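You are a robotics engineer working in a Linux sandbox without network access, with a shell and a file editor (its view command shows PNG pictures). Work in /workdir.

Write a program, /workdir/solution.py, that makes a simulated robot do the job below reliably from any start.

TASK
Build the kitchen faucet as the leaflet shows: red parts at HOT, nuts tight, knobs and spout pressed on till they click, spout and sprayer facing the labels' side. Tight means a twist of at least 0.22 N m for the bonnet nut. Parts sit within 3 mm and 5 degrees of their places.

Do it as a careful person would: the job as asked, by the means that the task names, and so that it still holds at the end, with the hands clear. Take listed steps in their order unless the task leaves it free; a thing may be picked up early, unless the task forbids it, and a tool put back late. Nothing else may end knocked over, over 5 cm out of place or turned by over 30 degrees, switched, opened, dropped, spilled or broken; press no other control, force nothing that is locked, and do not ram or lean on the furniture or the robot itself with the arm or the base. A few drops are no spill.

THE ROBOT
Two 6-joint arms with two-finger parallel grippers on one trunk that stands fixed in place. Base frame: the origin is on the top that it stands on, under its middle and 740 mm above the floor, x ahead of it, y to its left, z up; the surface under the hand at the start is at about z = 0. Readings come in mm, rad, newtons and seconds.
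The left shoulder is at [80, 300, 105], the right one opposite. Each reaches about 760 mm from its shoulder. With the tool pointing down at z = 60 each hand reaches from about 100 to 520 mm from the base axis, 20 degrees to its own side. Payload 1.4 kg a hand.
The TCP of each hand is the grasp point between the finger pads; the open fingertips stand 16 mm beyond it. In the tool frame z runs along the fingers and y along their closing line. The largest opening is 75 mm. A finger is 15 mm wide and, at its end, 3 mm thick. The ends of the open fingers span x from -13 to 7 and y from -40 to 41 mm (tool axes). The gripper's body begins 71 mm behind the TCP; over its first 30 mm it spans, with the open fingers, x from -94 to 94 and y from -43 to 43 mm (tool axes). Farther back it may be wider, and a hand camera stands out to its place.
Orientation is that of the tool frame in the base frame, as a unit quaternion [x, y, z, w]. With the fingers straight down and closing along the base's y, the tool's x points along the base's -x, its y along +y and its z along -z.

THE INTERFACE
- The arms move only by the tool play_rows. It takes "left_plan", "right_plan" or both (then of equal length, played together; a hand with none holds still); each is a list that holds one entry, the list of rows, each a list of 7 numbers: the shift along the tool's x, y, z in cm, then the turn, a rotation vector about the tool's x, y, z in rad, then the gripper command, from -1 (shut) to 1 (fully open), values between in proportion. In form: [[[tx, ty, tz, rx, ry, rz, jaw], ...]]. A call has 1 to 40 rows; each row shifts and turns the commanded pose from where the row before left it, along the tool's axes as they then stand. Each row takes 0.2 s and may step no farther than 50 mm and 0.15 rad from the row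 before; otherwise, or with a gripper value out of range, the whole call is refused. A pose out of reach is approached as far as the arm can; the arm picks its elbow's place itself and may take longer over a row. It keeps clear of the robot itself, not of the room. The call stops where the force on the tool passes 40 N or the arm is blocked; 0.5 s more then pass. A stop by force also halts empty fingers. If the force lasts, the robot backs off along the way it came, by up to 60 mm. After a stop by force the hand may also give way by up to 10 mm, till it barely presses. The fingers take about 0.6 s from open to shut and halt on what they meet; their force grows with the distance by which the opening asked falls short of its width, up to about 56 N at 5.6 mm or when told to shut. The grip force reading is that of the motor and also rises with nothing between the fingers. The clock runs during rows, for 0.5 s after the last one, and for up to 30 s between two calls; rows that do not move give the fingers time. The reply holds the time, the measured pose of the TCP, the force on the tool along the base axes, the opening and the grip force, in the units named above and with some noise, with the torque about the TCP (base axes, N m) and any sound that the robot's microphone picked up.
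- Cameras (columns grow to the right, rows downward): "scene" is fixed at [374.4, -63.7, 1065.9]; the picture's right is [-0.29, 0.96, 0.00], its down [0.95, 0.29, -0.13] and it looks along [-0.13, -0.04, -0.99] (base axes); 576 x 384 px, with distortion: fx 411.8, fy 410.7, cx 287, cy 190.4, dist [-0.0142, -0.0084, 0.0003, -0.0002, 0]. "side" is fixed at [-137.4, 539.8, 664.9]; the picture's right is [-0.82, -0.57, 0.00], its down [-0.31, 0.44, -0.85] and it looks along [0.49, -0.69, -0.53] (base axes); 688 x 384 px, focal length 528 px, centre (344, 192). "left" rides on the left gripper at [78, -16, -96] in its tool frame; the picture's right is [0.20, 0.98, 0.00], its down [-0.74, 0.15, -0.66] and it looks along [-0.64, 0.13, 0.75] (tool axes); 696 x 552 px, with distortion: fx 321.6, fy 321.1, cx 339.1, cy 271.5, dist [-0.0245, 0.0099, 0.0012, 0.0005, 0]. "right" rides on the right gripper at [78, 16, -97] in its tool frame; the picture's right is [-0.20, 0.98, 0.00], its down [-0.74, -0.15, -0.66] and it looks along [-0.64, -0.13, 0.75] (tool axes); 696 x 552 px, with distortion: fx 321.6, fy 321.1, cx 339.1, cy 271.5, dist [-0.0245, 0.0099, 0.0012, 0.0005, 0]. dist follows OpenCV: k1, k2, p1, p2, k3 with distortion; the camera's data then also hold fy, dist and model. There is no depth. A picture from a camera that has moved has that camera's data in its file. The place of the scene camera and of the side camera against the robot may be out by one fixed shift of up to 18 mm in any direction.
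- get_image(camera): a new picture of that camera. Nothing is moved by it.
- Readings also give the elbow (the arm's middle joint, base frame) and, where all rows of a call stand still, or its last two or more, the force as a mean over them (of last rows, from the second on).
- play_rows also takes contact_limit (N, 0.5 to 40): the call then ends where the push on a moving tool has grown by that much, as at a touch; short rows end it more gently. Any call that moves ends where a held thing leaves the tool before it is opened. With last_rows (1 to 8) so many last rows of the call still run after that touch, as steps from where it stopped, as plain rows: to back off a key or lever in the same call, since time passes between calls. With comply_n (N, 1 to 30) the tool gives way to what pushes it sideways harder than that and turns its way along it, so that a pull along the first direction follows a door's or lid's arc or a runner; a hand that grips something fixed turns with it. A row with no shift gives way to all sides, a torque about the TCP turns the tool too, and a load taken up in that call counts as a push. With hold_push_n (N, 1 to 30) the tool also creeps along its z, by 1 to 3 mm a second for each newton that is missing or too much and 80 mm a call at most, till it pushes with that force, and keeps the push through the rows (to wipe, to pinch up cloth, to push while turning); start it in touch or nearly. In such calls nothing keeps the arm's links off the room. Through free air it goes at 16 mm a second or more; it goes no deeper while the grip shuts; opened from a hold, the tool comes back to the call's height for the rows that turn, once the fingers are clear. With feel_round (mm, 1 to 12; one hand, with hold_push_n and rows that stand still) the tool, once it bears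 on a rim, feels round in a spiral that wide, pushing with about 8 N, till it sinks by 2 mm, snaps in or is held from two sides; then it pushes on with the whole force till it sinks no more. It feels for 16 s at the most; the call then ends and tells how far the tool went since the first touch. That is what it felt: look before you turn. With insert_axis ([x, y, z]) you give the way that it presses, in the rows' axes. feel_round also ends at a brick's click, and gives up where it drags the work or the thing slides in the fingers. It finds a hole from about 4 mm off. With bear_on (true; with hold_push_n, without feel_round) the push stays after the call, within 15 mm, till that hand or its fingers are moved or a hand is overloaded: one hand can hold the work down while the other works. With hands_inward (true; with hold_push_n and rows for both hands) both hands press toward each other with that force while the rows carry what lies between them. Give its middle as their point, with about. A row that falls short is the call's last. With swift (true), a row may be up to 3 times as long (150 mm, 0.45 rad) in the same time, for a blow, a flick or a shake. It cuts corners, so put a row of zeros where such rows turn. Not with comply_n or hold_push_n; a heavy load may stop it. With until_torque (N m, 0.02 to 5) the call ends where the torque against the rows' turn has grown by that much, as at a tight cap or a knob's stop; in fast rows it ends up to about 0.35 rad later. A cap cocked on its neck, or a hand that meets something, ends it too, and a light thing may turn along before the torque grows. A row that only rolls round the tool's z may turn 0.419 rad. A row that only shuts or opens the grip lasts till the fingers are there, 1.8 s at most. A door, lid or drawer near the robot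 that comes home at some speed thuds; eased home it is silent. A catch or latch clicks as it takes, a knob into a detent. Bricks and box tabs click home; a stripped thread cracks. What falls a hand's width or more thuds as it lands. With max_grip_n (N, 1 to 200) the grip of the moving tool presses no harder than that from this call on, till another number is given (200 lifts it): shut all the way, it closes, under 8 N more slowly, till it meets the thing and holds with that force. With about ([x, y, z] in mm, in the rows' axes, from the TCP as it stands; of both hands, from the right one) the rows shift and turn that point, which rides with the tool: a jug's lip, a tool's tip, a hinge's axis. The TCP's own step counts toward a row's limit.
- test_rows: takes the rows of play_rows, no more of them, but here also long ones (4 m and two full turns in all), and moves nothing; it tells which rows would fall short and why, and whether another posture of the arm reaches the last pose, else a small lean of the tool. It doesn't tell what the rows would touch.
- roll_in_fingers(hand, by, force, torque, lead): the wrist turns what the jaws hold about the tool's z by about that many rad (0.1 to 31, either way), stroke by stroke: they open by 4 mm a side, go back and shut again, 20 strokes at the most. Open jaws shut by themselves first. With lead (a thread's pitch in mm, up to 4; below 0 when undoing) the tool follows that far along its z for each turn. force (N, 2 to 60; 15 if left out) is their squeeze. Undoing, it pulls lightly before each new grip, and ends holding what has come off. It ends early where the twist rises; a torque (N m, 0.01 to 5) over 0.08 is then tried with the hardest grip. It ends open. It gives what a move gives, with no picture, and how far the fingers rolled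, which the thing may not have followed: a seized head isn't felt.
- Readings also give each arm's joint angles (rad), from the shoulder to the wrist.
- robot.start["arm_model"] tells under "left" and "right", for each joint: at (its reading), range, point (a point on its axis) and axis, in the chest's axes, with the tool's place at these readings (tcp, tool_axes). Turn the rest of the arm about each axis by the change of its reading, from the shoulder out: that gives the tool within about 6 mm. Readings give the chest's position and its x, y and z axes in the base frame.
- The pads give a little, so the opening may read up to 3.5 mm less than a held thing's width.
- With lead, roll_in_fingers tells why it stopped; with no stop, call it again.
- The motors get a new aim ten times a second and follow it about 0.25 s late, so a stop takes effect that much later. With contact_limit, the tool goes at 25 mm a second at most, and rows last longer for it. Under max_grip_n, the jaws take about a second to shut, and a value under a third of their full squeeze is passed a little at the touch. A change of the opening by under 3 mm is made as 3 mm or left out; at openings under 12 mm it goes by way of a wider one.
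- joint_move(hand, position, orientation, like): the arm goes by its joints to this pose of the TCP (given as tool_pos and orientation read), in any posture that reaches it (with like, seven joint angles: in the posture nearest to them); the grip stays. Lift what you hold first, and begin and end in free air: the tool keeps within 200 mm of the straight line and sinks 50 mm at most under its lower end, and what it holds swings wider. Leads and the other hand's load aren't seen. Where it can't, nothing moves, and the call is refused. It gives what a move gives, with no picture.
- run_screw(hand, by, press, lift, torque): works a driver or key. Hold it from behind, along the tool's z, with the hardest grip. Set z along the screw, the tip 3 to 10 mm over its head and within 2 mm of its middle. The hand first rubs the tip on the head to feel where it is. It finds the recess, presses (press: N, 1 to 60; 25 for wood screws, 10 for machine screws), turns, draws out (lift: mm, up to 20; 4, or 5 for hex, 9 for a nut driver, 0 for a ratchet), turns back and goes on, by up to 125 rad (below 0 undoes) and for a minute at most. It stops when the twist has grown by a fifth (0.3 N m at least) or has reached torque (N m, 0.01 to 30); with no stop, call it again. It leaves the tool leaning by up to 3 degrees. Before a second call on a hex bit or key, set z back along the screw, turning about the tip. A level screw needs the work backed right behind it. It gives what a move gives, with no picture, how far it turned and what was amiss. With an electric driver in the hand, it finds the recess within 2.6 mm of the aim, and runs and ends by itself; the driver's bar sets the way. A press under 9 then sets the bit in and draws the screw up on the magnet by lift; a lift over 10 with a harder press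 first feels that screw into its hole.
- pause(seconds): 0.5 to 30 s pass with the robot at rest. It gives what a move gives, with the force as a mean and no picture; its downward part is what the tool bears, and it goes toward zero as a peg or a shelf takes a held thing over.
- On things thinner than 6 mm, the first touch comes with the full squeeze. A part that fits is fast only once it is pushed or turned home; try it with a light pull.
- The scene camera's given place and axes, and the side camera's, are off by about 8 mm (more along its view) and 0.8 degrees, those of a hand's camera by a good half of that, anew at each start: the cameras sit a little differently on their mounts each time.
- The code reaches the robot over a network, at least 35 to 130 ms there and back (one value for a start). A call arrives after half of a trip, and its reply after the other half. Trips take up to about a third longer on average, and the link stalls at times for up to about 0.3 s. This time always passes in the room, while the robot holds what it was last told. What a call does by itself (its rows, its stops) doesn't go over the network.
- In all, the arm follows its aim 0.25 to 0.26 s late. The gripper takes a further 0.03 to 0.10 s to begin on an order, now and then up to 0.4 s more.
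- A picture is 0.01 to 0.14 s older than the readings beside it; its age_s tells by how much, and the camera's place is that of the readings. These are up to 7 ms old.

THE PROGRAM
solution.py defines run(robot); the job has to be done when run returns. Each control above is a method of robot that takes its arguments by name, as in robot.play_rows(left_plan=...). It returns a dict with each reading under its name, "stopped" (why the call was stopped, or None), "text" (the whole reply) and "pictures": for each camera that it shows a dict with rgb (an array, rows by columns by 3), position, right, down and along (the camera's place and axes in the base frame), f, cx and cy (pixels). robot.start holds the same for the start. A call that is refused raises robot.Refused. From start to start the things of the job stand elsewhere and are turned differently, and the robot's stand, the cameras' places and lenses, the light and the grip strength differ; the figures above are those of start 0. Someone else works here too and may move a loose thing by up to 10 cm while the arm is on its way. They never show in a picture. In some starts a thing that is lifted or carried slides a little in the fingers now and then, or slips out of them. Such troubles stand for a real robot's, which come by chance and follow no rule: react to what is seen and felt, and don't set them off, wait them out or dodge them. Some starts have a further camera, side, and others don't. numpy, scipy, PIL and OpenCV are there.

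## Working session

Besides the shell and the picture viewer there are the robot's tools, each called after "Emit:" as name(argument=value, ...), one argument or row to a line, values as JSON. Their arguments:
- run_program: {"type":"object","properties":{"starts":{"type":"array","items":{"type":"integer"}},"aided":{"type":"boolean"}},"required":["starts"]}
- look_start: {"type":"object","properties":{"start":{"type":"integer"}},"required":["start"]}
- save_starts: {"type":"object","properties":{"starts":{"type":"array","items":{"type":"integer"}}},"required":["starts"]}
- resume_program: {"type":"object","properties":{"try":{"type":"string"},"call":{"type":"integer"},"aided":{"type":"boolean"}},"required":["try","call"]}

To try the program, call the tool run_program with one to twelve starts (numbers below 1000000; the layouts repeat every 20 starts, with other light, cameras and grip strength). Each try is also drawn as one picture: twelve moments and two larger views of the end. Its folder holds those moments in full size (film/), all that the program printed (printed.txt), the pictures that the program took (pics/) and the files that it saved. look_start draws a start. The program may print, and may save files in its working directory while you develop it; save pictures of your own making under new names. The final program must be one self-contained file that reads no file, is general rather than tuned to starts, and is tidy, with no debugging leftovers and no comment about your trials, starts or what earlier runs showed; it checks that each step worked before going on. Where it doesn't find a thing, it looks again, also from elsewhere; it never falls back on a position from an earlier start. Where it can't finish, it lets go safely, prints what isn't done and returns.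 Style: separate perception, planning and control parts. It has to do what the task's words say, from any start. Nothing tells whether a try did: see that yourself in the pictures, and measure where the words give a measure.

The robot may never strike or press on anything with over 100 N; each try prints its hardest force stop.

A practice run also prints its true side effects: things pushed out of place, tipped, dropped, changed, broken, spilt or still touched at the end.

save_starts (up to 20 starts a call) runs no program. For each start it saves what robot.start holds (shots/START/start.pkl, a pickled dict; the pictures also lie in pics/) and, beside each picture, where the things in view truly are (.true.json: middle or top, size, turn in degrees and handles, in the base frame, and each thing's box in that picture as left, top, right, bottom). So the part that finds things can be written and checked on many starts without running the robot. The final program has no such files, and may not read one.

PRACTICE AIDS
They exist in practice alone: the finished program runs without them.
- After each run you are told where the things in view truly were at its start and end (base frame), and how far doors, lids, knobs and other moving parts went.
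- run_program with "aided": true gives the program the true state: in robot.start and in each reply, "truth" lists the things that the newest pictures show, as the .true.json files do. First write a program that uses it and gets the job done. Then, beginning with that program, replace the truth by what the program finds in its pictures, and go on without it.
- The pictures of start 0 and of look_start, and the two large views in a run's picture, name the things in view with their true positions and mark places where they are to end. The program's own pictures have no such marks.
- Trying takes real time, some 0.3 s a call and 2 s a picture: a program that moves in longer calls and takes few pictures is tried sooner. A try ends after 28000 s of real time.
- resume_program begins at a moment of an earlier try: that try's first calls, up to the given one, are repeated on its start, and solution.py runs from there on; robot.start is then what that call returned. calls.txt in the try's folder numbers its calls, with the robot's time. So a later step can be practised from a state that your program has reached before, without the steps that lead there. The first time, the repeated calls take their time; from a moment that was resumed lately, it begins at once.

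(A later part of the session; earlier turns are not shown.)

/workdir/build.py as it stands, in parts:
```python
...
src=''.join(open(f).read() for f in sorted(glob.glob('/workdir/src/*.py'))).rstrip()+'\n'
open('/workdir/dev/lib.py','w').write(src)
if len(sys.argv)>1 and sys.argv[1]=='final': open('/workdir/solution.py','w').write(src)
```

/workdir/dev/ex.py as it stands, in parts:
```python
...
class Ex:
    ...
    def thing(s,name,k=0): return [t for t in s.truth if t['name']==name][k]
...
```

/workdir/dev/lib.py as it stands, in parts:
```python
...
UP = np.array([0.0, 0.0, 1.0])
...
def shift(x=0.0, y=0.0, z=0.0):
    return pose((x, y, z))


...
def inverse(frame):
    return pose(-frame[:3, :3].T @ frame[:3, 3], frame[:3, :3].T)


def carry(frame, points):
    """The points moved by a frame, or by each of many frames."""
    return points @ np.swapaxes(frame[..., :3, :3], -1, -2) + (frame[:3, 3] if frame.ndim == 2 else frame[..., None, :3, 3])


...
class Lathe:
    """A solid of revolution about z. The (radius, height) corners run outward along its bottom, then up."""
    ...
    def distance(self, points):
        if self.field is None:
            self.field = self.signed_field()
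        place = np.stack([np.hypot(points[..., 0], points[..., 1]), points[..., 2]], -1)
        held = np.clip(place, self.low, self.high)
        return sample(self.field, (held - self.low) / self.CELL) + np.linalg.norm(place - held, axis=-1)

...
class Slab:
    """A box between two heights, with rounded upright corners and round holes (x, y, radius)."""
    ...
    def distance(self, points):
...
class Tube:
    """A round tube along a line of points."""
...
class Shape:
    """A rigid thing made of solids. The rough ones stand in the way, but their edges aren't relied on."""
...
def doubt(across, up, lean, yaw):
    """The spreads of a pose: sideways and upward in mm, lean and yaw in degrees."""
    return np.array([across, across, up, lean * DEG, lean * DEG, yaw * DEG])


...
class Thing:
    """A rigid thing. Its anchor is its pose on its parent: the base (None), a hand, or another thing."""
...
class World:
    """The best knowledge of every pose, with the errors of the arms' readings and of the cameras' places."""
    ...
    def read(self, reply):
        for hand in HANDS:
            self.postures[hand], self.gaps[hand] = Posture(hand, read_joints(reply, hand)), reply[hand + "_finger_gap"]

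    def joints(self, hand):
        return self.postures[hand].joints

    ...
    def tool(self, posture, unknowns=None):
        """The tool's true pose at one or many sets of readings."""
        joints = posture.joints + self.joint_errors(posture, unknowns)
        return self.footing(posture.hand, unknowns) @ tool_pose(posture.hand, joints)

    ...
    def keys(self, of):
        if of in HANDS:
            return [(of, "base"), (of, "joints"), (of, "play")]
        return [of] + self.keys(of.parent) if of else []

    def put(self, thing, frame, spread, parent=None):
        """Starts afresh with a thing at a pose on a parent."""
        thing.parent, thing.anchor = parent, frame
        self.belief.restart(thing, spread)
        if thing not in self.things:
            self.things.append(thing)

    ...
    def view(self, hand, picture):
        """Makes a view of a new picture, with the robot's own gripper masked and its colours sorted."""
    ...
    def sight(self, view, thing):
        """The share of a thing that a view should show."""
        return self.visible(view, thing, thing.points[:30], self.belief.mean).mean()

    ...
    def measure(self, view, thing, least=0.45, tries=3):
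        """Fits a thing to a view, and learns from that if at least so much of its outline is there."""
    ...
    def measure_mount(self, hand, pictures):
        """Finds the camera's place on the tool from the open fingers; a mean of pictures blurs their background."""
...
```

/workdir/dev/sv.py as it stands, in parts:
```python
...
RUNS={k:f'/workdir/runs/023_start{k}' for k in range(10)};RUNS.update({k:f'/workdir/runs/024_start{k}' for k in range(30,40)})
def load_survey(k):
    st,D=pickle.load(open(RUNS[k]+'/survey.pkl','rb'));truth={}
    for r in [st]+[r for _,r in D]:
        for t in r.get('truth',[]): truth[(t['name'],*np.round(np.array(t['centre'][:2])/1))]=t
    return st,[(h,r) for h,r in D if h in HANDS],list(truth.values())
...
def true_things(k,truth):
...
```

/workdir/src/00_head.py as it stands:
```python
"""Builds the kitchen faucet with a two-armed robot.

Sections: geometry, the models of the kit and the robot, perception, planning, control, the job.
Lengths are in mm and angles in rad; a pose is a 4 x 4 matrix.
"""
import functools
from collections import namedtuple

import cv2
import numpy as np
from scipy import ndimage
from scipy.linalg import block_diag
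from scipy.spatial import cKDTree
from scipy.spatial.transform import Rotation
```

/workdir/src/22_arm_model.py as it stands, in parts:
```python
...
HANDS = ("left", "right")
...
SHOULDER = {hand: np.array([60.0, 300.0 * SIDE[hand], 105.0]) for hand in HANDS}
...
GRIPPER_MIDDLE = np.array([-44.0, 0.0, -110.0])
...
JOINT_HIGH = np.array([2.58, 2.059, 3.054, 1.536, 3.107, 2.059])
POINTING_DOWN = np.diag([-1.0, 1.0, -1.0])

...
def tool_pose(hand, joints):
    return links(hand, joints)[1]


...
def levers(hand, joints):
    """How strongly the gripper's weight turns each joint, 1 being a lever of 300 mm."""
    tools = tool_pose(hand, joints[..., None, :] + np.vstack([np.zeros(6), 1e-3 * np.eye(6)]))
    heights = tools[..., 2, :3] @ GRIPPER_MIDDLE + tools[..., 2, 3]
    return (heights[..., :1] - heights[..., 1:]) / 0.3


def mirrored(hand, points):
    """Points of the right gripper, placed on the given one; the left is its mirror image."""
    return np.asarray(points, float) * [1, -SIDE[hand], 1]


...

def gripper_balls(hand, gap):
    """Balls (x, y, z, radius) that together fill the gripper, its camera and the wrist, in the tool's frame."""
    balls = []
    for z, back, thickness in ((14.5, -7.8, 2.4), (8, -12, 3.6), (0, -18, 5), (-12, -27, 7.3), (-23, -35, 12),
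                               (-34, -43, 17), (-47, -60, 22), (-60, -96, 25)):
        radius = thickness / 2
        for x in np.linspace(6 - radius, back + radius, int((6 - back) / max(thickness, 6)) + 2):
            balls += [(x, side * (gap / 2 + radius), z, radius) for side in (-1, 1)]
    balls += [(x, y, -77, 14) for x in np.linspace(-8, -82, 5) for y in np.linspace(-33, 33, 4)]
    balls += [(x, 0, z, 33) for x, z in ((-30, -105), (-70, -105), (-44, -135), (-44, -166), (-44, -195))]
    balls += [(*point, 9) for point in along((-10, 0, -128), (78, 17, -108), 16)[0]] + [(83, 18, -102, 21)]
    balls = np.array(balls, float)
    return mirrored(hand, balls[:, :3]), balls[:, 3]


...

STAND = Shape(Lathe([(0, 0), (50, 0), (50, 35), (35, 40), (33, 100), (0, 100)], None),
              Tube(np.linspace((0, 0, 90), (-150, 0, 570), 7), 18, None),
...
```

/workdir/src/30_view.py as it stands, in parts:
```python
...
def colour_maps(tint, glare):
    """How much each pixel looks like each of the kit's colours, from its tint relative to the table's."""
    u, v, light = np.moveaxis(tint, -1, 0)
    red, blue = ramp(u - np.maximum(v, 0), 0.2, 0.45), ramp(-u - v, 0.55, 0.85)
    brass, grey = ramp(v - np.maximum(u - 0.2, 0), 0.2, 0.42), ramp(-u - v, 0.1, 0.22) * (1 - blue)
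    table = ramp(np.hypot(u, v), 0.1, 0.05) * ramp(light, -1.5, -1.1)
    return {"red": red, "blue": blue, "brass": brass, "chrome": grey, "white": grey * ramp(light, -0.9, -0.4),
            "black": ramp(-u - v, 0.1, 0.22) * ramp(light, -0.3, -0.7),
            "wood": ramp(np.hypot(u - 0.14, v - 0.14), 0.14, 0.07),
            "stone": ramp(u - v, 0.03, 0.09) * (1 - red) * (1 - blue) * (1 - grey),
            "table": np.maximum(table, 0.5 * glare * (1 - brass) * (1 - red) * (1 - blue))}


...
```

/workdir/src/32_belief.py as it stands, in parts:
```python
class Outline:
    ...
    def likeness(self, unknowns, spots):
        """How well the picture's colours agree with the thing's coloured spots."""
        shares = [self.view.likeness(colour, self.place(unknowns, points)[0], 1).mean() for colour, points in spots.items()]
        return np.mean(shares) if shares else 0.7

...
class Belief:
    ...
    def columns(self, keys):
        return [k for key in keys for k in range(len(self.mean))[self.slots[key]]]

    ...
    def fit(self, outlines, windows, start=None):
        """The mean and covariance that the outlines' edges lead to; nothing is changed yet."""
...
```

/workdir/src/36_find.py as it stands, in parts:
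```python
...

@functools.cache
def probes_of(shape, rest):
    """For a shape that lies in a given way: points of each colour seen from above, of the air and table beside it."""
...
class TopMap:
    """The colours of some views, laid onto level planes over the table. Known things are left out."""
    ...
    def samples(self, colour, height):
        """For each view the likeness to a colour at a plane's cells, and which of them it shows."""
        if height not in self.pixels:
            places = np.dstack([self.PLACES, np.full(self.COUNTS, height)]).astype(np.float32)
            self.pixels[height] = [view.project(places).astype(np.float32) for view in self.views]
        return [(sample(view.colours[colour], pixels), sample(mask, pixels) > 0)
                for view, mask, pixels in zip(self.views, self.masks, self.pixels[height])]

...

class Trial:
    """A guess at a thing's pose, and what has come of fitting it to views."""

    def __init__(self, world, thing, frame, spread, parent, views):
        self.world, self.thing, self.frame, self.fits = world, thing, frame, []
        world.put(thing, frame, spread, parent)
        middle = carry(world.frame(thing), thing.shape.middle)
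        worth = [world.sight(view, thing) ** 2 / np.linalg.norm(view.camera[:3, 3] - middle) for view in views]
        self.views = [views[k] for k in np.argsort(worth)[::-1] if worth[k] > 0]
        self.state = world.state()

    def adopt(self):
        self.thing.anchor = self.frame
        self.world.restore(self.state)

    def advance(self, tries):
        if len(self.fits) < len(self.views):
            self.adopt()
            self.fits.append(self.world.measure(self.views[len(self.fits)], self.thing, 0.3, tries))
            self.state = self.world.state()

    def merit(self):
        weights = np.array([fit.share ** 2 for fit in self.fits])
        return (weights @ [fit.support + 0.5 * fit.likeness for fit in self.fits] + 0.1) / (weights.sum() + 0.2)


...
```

```bash
cd /workdir && cat dev/x1.py; ls runs/011* runs/014* | head -20; python3 - <<'EOF'
import pickle,sys
sys.path.insert(0,'dev')
from sv import *
st,D,truth=load_survey(0)
print([k for k in st.keys()]);print(D[0][1].keys())
for t in truth[:3]: print(t)
EOF
grep -h -o "heard[^|]*" runs/*/printed.txt | sort | uniq -c | head; grep -h ">>" runs/*/printed.txt | sed 's/.*>> //; s/[0-9.-]\+/N/g' | cut -c1-260 | sort | uniq -c | sort -rn | head -20
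```

```text
from hx import *
TABLE=lambda s,y:doubt(s,.05,.05,y)
class X:
    def __init__(s,R,W,A,T): s.R,s.W,s.A,s.T=R,W,A,T
    def go(s,h,T,stride=35):
        a=s.A[h];q0=s.W.true_joints(h);q1=joints_for(h,T);assert joint_room(q1)>0.02,(T[:3,3],q1)
        p=between(a.command,tool_pose(h,a.aims(T)),stride)
        if joint_room(joints_for(h,np.array(p))).min()<0.02:
            q0=joints_for(h,a.command);q1=a.aims(T);n=int(max(abs(q1-q0).max()/.05,2));p=[tool_pose(h,q0+(q1-q0)*(i+1)/n) for i in range(n)]
        return a.play(p)
    def see(s,h,*names,tag=''):
        v=s.A[h].look();o=[]
        for n in names:
            t=s.T[n];b=inverse(s.W.frame(h))@s.W.frame(t);u=s.W.measure(v,t);d=difference(inverse(s.W.frame(h))@s.W.frame(t),b);o.append(f'{n} {u and round(u,2)} {d[:3].round(1)} {(d[3:]/DEG).round(1)}')
        print(f'[{s.R.n}] see',tag,'; '.join(o));overlay(s.W,v,[s.T[n] for n in names],f'o{s.R.n:03d}.jpg');return v
    def pick(s,h,n,z,yaw,pitch,opening,force=200,lift=60,also=(),dx=0,off=(0,0,0)):
        a=s.A[h];t=s.T[n];G=lambda up:pose(carry(s.W.frame(t),np.array(off,float))+[0,0,z+up],aim(yaw()*DEG,pitch*DEG))@shift(dx,0,0)
        for k in range(3):
            a.opening=opening;s.go(h,G(lift));s.see(h,*also,n);a.settle(G(lift*.6),tries=1);s.see(h,*also,n);a.line(G(0),12);print('at',difference(a.pose(),G(0))[:3])
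            a.set_opening(0,force);g=a.gap();print('gap',a.gap(),a.reply[h+'_finger_force']);F=s.W.frame(t)
            s.W.put(t,inverse(a.pose())@F,doubt(1.5,1.5,2,2),h);ok=a.line(shift(z=lift)@a.pose(),15)
            if ok and a.gap()>g-3: return
            print('LOST',a.gap());s.W.put(t,F,TABLE(5,5))
        raise SystemExit
    def rel(s,n,seat):
        d=difference(inverse(s.W.frame(s.T['body']))@s.W.frame(s.T[n]),seat);return d[:3],d[3:]/DEG
    def want(s,h,n,seat,up,yawfree=False):
        t=s.T[n];G=s.W.frame(s.T['body'])@shift(z=up)@seat
        if yawfree: G=G@spin(z=heading(s.W.frame(t))-heading(G))
        return G@inverse(s.W.seat(t))
    def hover(s,h,n,seat,up,also=(),yawfree=False,times=2):
        for i in range(times):
            s.A[h].settle(s.want(h,n,seat,up,yawfree));s.see(h,'body',*also,n);print('   rel',*s.rel(n,seat))
    def st(s,h,n,seat,tag): r=s.A[h].reply;print(tag,'rel',*s.rel(n,seat),'F',r[h+'_force'],'T',r[h+'_wrist_torque'],'gap',r[h+'_finger_gap'])
    def drop(s,h,n,opening,up=40):
        a=s.A[h];t=s.T[n];F=inverse(s.W.frame(s.T['body']))@s.W.frame(t);a.set_opening(opening);s.W.put(t,F,doubt(1,2,1,2),s.T['body']);a.line(shift(z=up)@a.pose(),15)
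def begin(robot):
    R=Rec(robot);W=World(robot.start);A={h:Arm(R,W,h) for h in HANDS}
    sp=Z(333.5,-477.9,-108,7)
    D=dict(body=(BODY,Z(375,-195,0)),plate=(PLATE,Z(219,-155,40)),rc=(cartridge('red'),Z(63,-55,103)),bc=(cartridge('blue'),Z(349,22,-7)),ring=(RING,Z(233,-355,0)),sprayer=(SPRAYER,Z(451,-457,167.7)),
      n1=(NUT,Z(249,62,0)),n2=(NUT,Z(363,127,0)),rk=(knob('red'),Z(441,-144,0)),bk=(knob('blue'),Z(452,14,0)),spout=(SPOUT,sp),holder=(HOLDER,Z(281,-461,-108)))
    T={}
    for n,(sh,F) in D.items(): T[n]=Thing(n,sh);W.put(T[n],F,TABLE(4,3) if n!='spout' else doubt(3,.5,1,3))
    x=X(R,W,A,T)
    for h,ps in (('right',[P([380,-270,150],0,8),P([330,-220,150],0,5),P([330,-120,150],-40,5)]),('left',[P([380,270,150],0,8),P([320,60,150],-30,10),P([300,30,150],-70,10)])):
        pics=[]
        for p in ps: x.go(h,p);pics.append(A[h].picture())
        print(h,'mount',W.measure_mount(h,pics))
        for p in ps[::-1][:2]: x.go(h,p);x.see(h,'body')
        if h=='left': x.go(h,P([300,330,170],0,15))
    return x
runs/011_start0:
calls.txt
film
film.png
o008.jpg
o010.jpg
o018.jpg
o020.jpg
o023.jpg
o025.jpg
o027.jpg
o032.jpg
o034.jpg
o038.jpg
o041.jpg
o043.jpg
o045.jpg
o047.jpg
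o050.jpg
pics
['stopped', 'text', 'clock', 'left_tool_pos', 'left_orientation', 'left_force', 'left_wrist_torque', 'left_finger_gap', 'left_finger_force', 'left_joint angles', 'left_elbow', 'right_tool_pos', 'right_orientation', 'right_force', 'right_wrist_torque', 'right_finger_gap', 'right_finger_force', 'right_joint angles', 'right_elbow', 'chest position', 'chest axes', 'truth', 'pictures', 'arm_model']
dict_keys(['stopped', 'text', 'taken', 'truth', 'pictures'])
{'name': 'deck plate', 'centre': [219.0, -155.0, 13.0], 'size': [258.0, 54.0, 25.0], 'yaw': 130.0, 'tilt': 0, 'foot_top_z': [0.0, 25.0]}
{'name': 'red cartridge', 'centre': [63.0, -55.0, 27.0], 'size': [26.0, 20.0, 54.0], 'yaw': 13.0, 'tilt': 0, 'foot_top_z': [0.0, 54.0]}
{'name': 'blue cartridge', 'centre': [349.0, 22.0, 27.0], 'size': [26.0, 20.0, 54.0], 'yaw': -97.0, 'tilt': 0, 'foot_top_z': [0.0, 54.0]}
      1 heard: snap
     16 stops so far: N, the hardest at N N
      7 left hand out of reach, approached as far as the arm can: row N (row N: the arm would meet the robot's body; short by N mm and N rad)
      4 stopped in row N (right hand): the force on the tool changed by as much as was asked; the commanded pose now lies on the row's line, as far along as the tool got
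      3 the right tool went since the first touch: [N, N, N]
      3 fingers rolled: N | strokes: N
      2 stopped in row N (right hand): the torque grew by the amount asked; the commanded pose is now the measured one
      2 stopped in row N (left hand): the force on the tool changed by as much as was asked; the commanded pose now lies on the row's line, as far along as the tool got
      1 stops so far: N, the hardest at N N | stopped in row N (right hand): the force on the tool passed its limit at N N (the readings are from after the stop); the commanded pose is now the measured one
      1 stops so far: N, the hardest at N N | stopped in row N (right hand): the force on the tool changed by as much as was asked; the commanded pose now lies on the row's line, as far along as the tool got
      1 stopped in row N (right hand): the held thing left the tool; the commanded pose is now the measured one
      1 heard: snap
```

```bash
cd /workdir && tail -42 runs/011_start0/printed.txt | cut -c1-220; grep -h "play_rows" runs/011_start0/calls.txt | grep -i contact | cut -c1-80 | head -5; grep -h "play_rows" runs/01[1-4]_start0/calls.txt | grep -o "contact_limit[^,]*" | sort | uniq -c; head -c 700 runs/011_start0/calls.txt; python3 - <<'EOF'
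import pickle,sys
sys.path.insert(0,'dev')
from sv import *
st,D,truth=load_survey(0)
for t in truth[3:]: print(t)
EOF
```

```text
right mount 0.9249857493809291
[8] see  body 0.75 [ 3.5 -6.9  4.6] [1.4 0.9 1.7]
[10] see  body 0.78 [-1.8 -1.3 -0.2] [-0.1  0.2  0.2]
left mount 0.9526300430297852
[18] see  body 0.71 [-8.5 -1.8 -2. ] [ 0.6 -1.2 -1.7]
[20] see  body 0.72 [-1.4  4.6  2. ] [-0.4  0.1 -0.3]
[23] see  body 0.75 [-0.6  1.1  0.1] [-0.1  0.  -0.1]; plate 0.83 [0.9 2.1 0.1] [ 0.  -0.  -0.6]
[25] see  plate 0.74 [ 0.2  0.1 -0.1] [ 0.  0. -0.]
[27] see  plate 0.8 [ 0.4 -0.3  0.2] [ 0.  -0.1  0.2]
at [0.82 1.11 2.09]
gap 53.5 33.9
[32] see  plate 0.76 [ 0.9 -0.5  0.1] [-0.7 -0.2 -0.2]
[34] see  body 0.83 [ 1.2 -0.4 -0.3] [ 0.1 -0.   0.2]; plate 0.74 [-0.  -0.   0.1] [0. 0. 0.]
[38] see  body 0.62 [-0.7 -0.1 -0.2] [ 0.  -0.  -0.1]; plate 0.73 [ 0.   0.  -0.1] [-0.1 -0.   0. ]
   rel [ 0.01 -0.48 44.62] [0.03 0.19 0.04]
[41] see  body 0.61 [-0.  0.  0.] [-0.  0. -0.]; plate 0.77 [ 0. -0. -0.] [ 0. -0.  0.]
   rel [-0.07 -0.19 45.83] [0.11 0.   0.12]
checkpoint plate call 41 /workdir/runs/011_start0
18 rel [ 0.62  0.03 22.22] [ 0.22 -0.55  0.13] F [1.3, 0.5, 0.7] T [0.01, 0.06, -0.02] gap 53.5
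[43] see  body 0.73 [0.  0.1 0.2] [-0.  0. -0.]; plate 0.81 [ 0. -0. -0.] [-0. -0.  0.]
18 rel [ 0.49  0.16 21.57] [ 0.36 -0.53  0.12] F [1.3, 0.5, 0.7] T [0.01, 0.06, -0.02] gap 53.5
touch rel [ 0.19 -0.53  3.51] [ 0.33 -0.69  0.04] F [-0.1, 1.2, -0.7] T [-0.01, -0.01, -0.02] gap 53.5
[45] see  body 0.59 [ 0.4 -0.1  0.6] [-0.1  0.   0. ]; plate 0.78 [ 0. -0. -0.] [ 0. -0. -0.]
touch rel [0.4  0.32 4.12] [ 0.49 -0.87  0.14] F [-0.1, 1.2, -0.7] T [-0.01, -0.01, -0.02] gap 53.5
  [46] >> the right tool went since the first touch: [-0.1, -0.6, -0.2]
felt rel [ 0.87 -0.18  1.01] [ 0.41 -2.33  0.37] F [0.5, 0.6, 9.1] T [0.09, 0.25, -0.1] gap 53.5
[47] see  body 0.75 [-1.9  0.5  0.5] [-0.1 -0.1 -0.2]; plate 0.68 [-0. -0.  0.] [ 0. -0.  0.]
felt rel [ 1.28 -1.81  1.54] [ 0.38 -2.55  0.27] F [0.5, 0.6, 9.1] T [0.09, 0.25, -0.1] gap 53.5
[50] see  body 0.81 [-0.3 -0.  -0.3] [ 0. -0. -0.]; plate 0.88 [ 0.1 -0.2 -0.1] [-0.   0.7  0.2]
end rel [ 1.47 -1.92  1.66] [-0.35 -2.54  0.07] F [-1.1, -0.7, 0.5] T [-0.04, 0.0, 0.05] gap 69.5
checkpoint plate_done call 50 /workdir/runs/011_start0
1 1.0 s play_rows
2 1.1 s get_image
3 2.4 s play_rows
4 2.5 s get_image
5 4.5 s play_rows
6 4.7 s get_image
7 5.6 s play_rows
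8 5.7 s get_image
9 7.9 s play_rows
10 8.0 s get_image
11 9.4 s play_rows
12 9.5 s get_image
13 11.6 s play_rows
14 11.7 s get_image
15 13.5 s play_rows
16 13.6 s get_image
17 14.5 s play_rows
18 14.7 s get_image
19 16.8 s play_rows
20 16.9 s get_image
21 19.4 s play_rows
22 21.8 s play_rows
23 22.0 s get_image
24 25.4 s play_rows
25 25.5 s get_image
26 27.7 s play_rows
27 27.8 s get_image
28 29.3 s play_rows
29 31.5 s play_rows
30 33.1 s play_rows
31 34.1 s play_rows
32 34.2 s get_image
33 36.2 s play_rows
34 36.3 s get_image
35 38.1 s play_rows
36 40.1 s play_rows
3{'name': 'spout ring', 'centre': [233.0, -355.0, 8.0], 'size': [42.0, 42.0, 15.0], 'yaw': -36.0, 'tilt': 0, 'foot_top_z': [0.0, 15.0]}
{'name': 'side sprayer', 'centre': [457.0, -458.0, 60.0], 'size': [34.0, 49.0, 120.0], 'yaw': 77.0, 'tilt': 0, 'foot_top_z': [0.0, 120.0]}
{'name': 'bonnet nut', 'centre': [249.0, 62.0, 6.0], 'size': [35.0, 35.0, 12.0], 'yaw': -86.0, 'tilt': 0, 'foot_top_z': [0.0, 12.0]}
{'name': 'red knob', 'centre': [441.0, -144.0, 19.0], 'size': [47.0, 47.0, 37.0], 'yaw': -178.0, 'tilt': 0, 'foot_top_z': [0.0, 37.0]}
{'name': 'bonnet nut', 'centre': [363.0, 127.0, 6.0], 'size': [35.0, 35.0, 12.0], 'yaw': -76.0, 'tilt': 0, 'foot_top_z': [0.0, 12.0]}
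{'name': 'blue knob', 'centre': [452.0, 14.0, 19.0], 'size': [47.0, 47.0, 37.0], 'yaw': 61.0, 'tilt': 0, 'foot_top_z': [0.0, 37.0]}
{'name': 'spout', 'centre': [352.0, -420.0, 101.0], 'size': [27.0, 145.0, 191.0], 'yaw': 162.0, 'tilt': 1, 'foot_top_z': [3.0, 198.0]}
{'name': 'panel cover', 'centre': [345.0, 245.0, 30.0], 'size': [242.0, 160.0, 24.0], 'yaw': -180.0, 'tilt': 0, 'foot_top_z': [18.0, 42.0]}
{'name': 'cover rest', 'centre': [345.0, 245.0, 9.0], 'size': [110.0, 236.0, 18.0], 'yaw': -90.0, 'tilt': 0, 'foot_top_z': [0.0, 18.0]}
{'name': 'faucet leaflet', 'centre': [615.0, -228.0, 133.0], 'size': [420.0, 193.0, 265.0], 'yaw': -91.0, 'tilt': 0, 'foot_top_z': [0.0, 265.0]}
{'name': 'parts holder', 'centre': [281.0, -461.0, 15.0], 'size': [70.0, 170.0, 30.0], 'yaw': -108.0, 'tilt': 0, 'foot_top_z': [0.0, 30.0]}
{'name': 'panel leaflet', 'centre': [614.0, 520.0, 133.0], 'size': [420.0, 193.0, 265.0], 'yaw': -90.0, 'tilt': 0, 'foot_top_z': [0.0, 265.0]}
```

```bash
cd /workdir && python3 - <<'EOF'
s=open('src/00_head.py').read()
s=s.replace('from scipy.spatial import cKDTree','from scipy.sparse.csgraph import dijkstra\nfrom scipy.spatial import cKDTree')
open('src/00_head.py','w').write(s)

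s=open('src/22_arm_model.py').read()
a=s.index('STAND = Shape(')
s=s[:a]+'''def stand(mast_margin, column_margin):
    """The mast and the arms' columns."""
    return Shape(Lathe([(0, 0), (50 + mast_margin, 0), (50 + mast_margin, 35), (35 + mast_margin, 40),
                        (33 + mast_margin, 100), (0, 100)], None),
                 Tube(np.linspace((0, 0, 90), (-150, 0, 570), 7), 18 + mast_margin, None),
                 *[Lathe([(0, 0), (37 + column_margin, 0), (37 + column_margin, 135), (0, 135)], None,
                         shift(*SHOULDER[hand][:2])) for hand in HANDS],
                 *[Slab((24, 96), SHOULDER[hand][1] + np.array([-100, 100]), (0, 4), None) for hand in HANDS])


STAND, KEEP_OUT = stand(0, 0), stand(6, 24)
'''
s=s.replace('''def mirrored(hand, points):''','''def give(hand, joints, force, point):
    """How far past one or many postures the joints must be sent to press with a force at a point of the tool."""
    tools = tool_pose(hand, joints[..., None, :] + np.vstack([np.zeros(6), 1e-3 * np.eye(6)]))
    work = np.sum((np.sum(tools[..., :3, :3] * point, -1) + tools[..., :3, 3]) * force, -1)
    return (work[..., 1:] - work[..., :1]) / STIFFNESS


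def mirrored(hand, points):''')
s=s.replace('''POINTING_DOWN = np''','''STIFFNESS = np.array([80.0, 80.0, 80.0, 10.0, 10.0, 10.0])
FINGER_TIP = np.array([6.0, 0.0, 15.7])
POINTING_DOWN = np''')
s=s.replace('''    tools = tool_pose(hand, joints[..., None, :] + np.vstack([np.zeros(6), 1e-3 * np.eye(6)]))
    heights = tools[..., 2, :3] @ GRIPPER_MIDDLE + tools[..., 2, 3]
    return (heights[..., :1] - heights[..., 1:]) / 0.3
''','''    return give(hand, joints, -UP, GRIPPER_MIDDLE) * STIFFNESS / 0.3
''')
s=s.replace('''def gripper_balls(hand, gap):''','''@functools.cache
def gripper_balls(hand, gap):''').replace("gripper_balls(hand, gap)\n    return np.concatenate","gripper_balls(hand, round(gap))\n    return np.concatenate")
open('src/22_arm_model.py','w').write(s)

s=open('src/32_belief.py').read()
s=s.replace("return np.mean(shares) if shares else 0.7","return np.exp(np.mean(np.log(np.add(shares, 0.01)))) if shares else 0.8")
open('src/32_belief.py','w').write(s)

s=open('src/36_find.py').read()
s=s.replace("(weights @ [fit.support + 0.5 * fit.likeness for fit in self.fits] + 0.1) / (weights.sum() + 0.2)","(weights @ [fit.support * np.sqrt(fit.likeness) for fit in self.fits] + 0.04) / (weights.sum() + 0.2)")
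s=s.replace('''

class Trial:''','''

class Clutter:
    """Whatever else is in the way: the space that views show, but never as bare table or as a known thing."""
    LAYER = 12.0
    HEIGHTS = np.arange(LAYER / 2, 330, LAYER)

    def __init__(self, top, world):
        filled = []
        for height in self.HEIGHTS:
            likeness, shown = (np.array(part) for part in zip(*top.samples("bare", height)))
            filled.append(np.any(shown & (likeness < 0.3), 0) & ~np.any(shown & (likeness > 0.7), 0))
        filled = ndimage.binary_opening(np.dstack(filled), np.ones((2, 2, 1)))
        cells = np.argwhere(filled)
        places = np.c_[TopMap.PLACES[cells[:, 0], cells[:, 1]], self.HEIGHTS[cells[:, 2]]]
        for shape, frame in [(STAND, np.eye(4))] + [(thing.shape, world.frame(thing)) for thing in world.things]:
            filled[tuple(cells[shape.distance(carry(inverse(frame), places), 10) < 10].T)] = False
        filled[..., 2:] = np.logical_and.accumulate(filled[..., 2:], 2)
        inside = ndimage.distance_transform_edt(filled[..., 2], TopMap.CELL)
        likely = filled & (self.HEIGHTS < 70 + 1.4 * np.maximum(inside[..., None] - 45, 0))
        fields = [ndimage.distance_transform_edt(~part, (TopMap.CELL, TopMap.CELL, self.LAYER)) for part in (filled, likely)]
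        self.field = (np.maximum(fields[0], np.minimum(fields[1], 45)) - TopMap.CELL / 2).astype(np.float32)
        self.fields = fields

    def distances(self, points):
        """The distances from all that may be filled, and from what likely is: wide things alone are taken as tall."""
        index = (points - np.r_[TopMap.CORNER, self.HEIGHTS[0]]) / [TopMap.CELL, TopMap.CELL, self.LAYER]
        return [ndimage.map_coordinates(field, np.moveaxis(index, -1, 0), order=1, mode="nearest") - TopMap.CELL / 2
                for field in self.fields]


class Trial:''')
s=s.replace("        self.field = (np.maximum(fields[0], np.minimum(fields[1], 45)) - TopMap.CELL / 2).astype(np.float32)\n        self.fields = fields\n","").replace("        fields = [ndimage.distance_transform_edt(~part, (TopMap.CELL, TopMap.CELL, self.LAYER)) for part in (filled, likely)]\n","        self.fields = [ndimage.distance_transform_edt(~part, (TopMap.CELL, TopMap.CELL, self.LAYER)).astype(np.float32)\n                       for part in (filled, likely)]\n")
open('src/36_find.py','w').write(s)

s=open('src/30_view.py').read()
s=s.replace('''    return {"red": red,''','''    table = np.maximum(table, 0.5 * glare * (1 - brass) * (1 - red) * (1 - blue))
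    return {"red": red,''').replace('''"table": np.maximum(table, 0.5 * glare * (1 - brass) * (1 - red) * (1 - blue))}''','''"table": table, "bare": cv2.erode(table, np.ones((3, 3)))}''')
open('src/30_view.py','w').write(s)
EOF
python3 build.py; cat > tmp/c1.py <<'EOF'
import sys;sys.path.insert(0,'/workdir/dev')
from sv import *
ims=[];out={}
for k in list(RUNS)[int(sys.argv[1])::2]:
    st,D,truth=load_survey(k);W=World(st);TT=true_things(k,truth)
    [W.measure_mount(h,[r['pictures'][h] for g,r in D if g==h]) for h in HANDS]
    V=[]
    for h,r in D: W.read(r) if h+'_joint angles' in r else None;V.append(W.view(h,r['pictures'][h]))
    for n,sh,F in TT:
        t=Thing(n,sh);W.put(t,F,doubt(2,.05,.05,2));[W.measure(v,t) for v in V if W.sight(v,t)>.6]
    t0=time.time();C=Clutter(TopMap(W,V),W);print(k,round(time.time()-t0,1),end='; ');W.clutter=C
    pickle.dump((W,truth),open(f'tmp/w{k}.pkl','wb'))
    hs=[(f==0).sum(2)*12 for f in C.fields]
    im=cv2.applyColorMap(np.clip(hs[1]*255/260,0,255).astype(np.uint8),cv2.COLORMAP_JET);im[hs[1]==0]=0
    im=cv2.resize(im,None,fx=2,fy=2,interpolation=0)
    for t in W.things:
        for p in (carry(W.frame(t),t.points)[:,:2]-TopMap.CORNER)/2: cv2.circle(im,(int(p[1]),int(p[0])),0,(255,255,255))
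    im=im[::-1,::-1].copy();cv2.putText(im,str(k),(5,20),0,.7,(255,255,255),2);cv2.imwrite(f'tmp/cl{k:02d}.png',im)
EOF
export OMP_NUM_THREADS=1 OPENBLAS_NUM_THREADS=1; rm tmp/items.pkl tmp/mastviews.pkl; python3 tmp/c1.py 0 >tmp/o0 2>&1 & python3 tmp/c1.py 1 > tmp/o1 2>&1; wait; cat tmp/o0 tmp/o1; python3 mont.py tmp/a.png 3 1 tmp/cl0*.png tmp/cl30.png tmp/cl31.png
```

```text
0 1.8; 2 1.6; 4 1.7; 6 1.9; 8 1.5; 30 1.5; 32 1.7; 34 1.8; 36 1.7; 38 1.7; 1 2.0; 3 1.9; 5 1.7; 7 1.8; 9 1.6; 31 1.6; 33 1.7; 35 1.7; 37 1.6; 39 1.7; 
```

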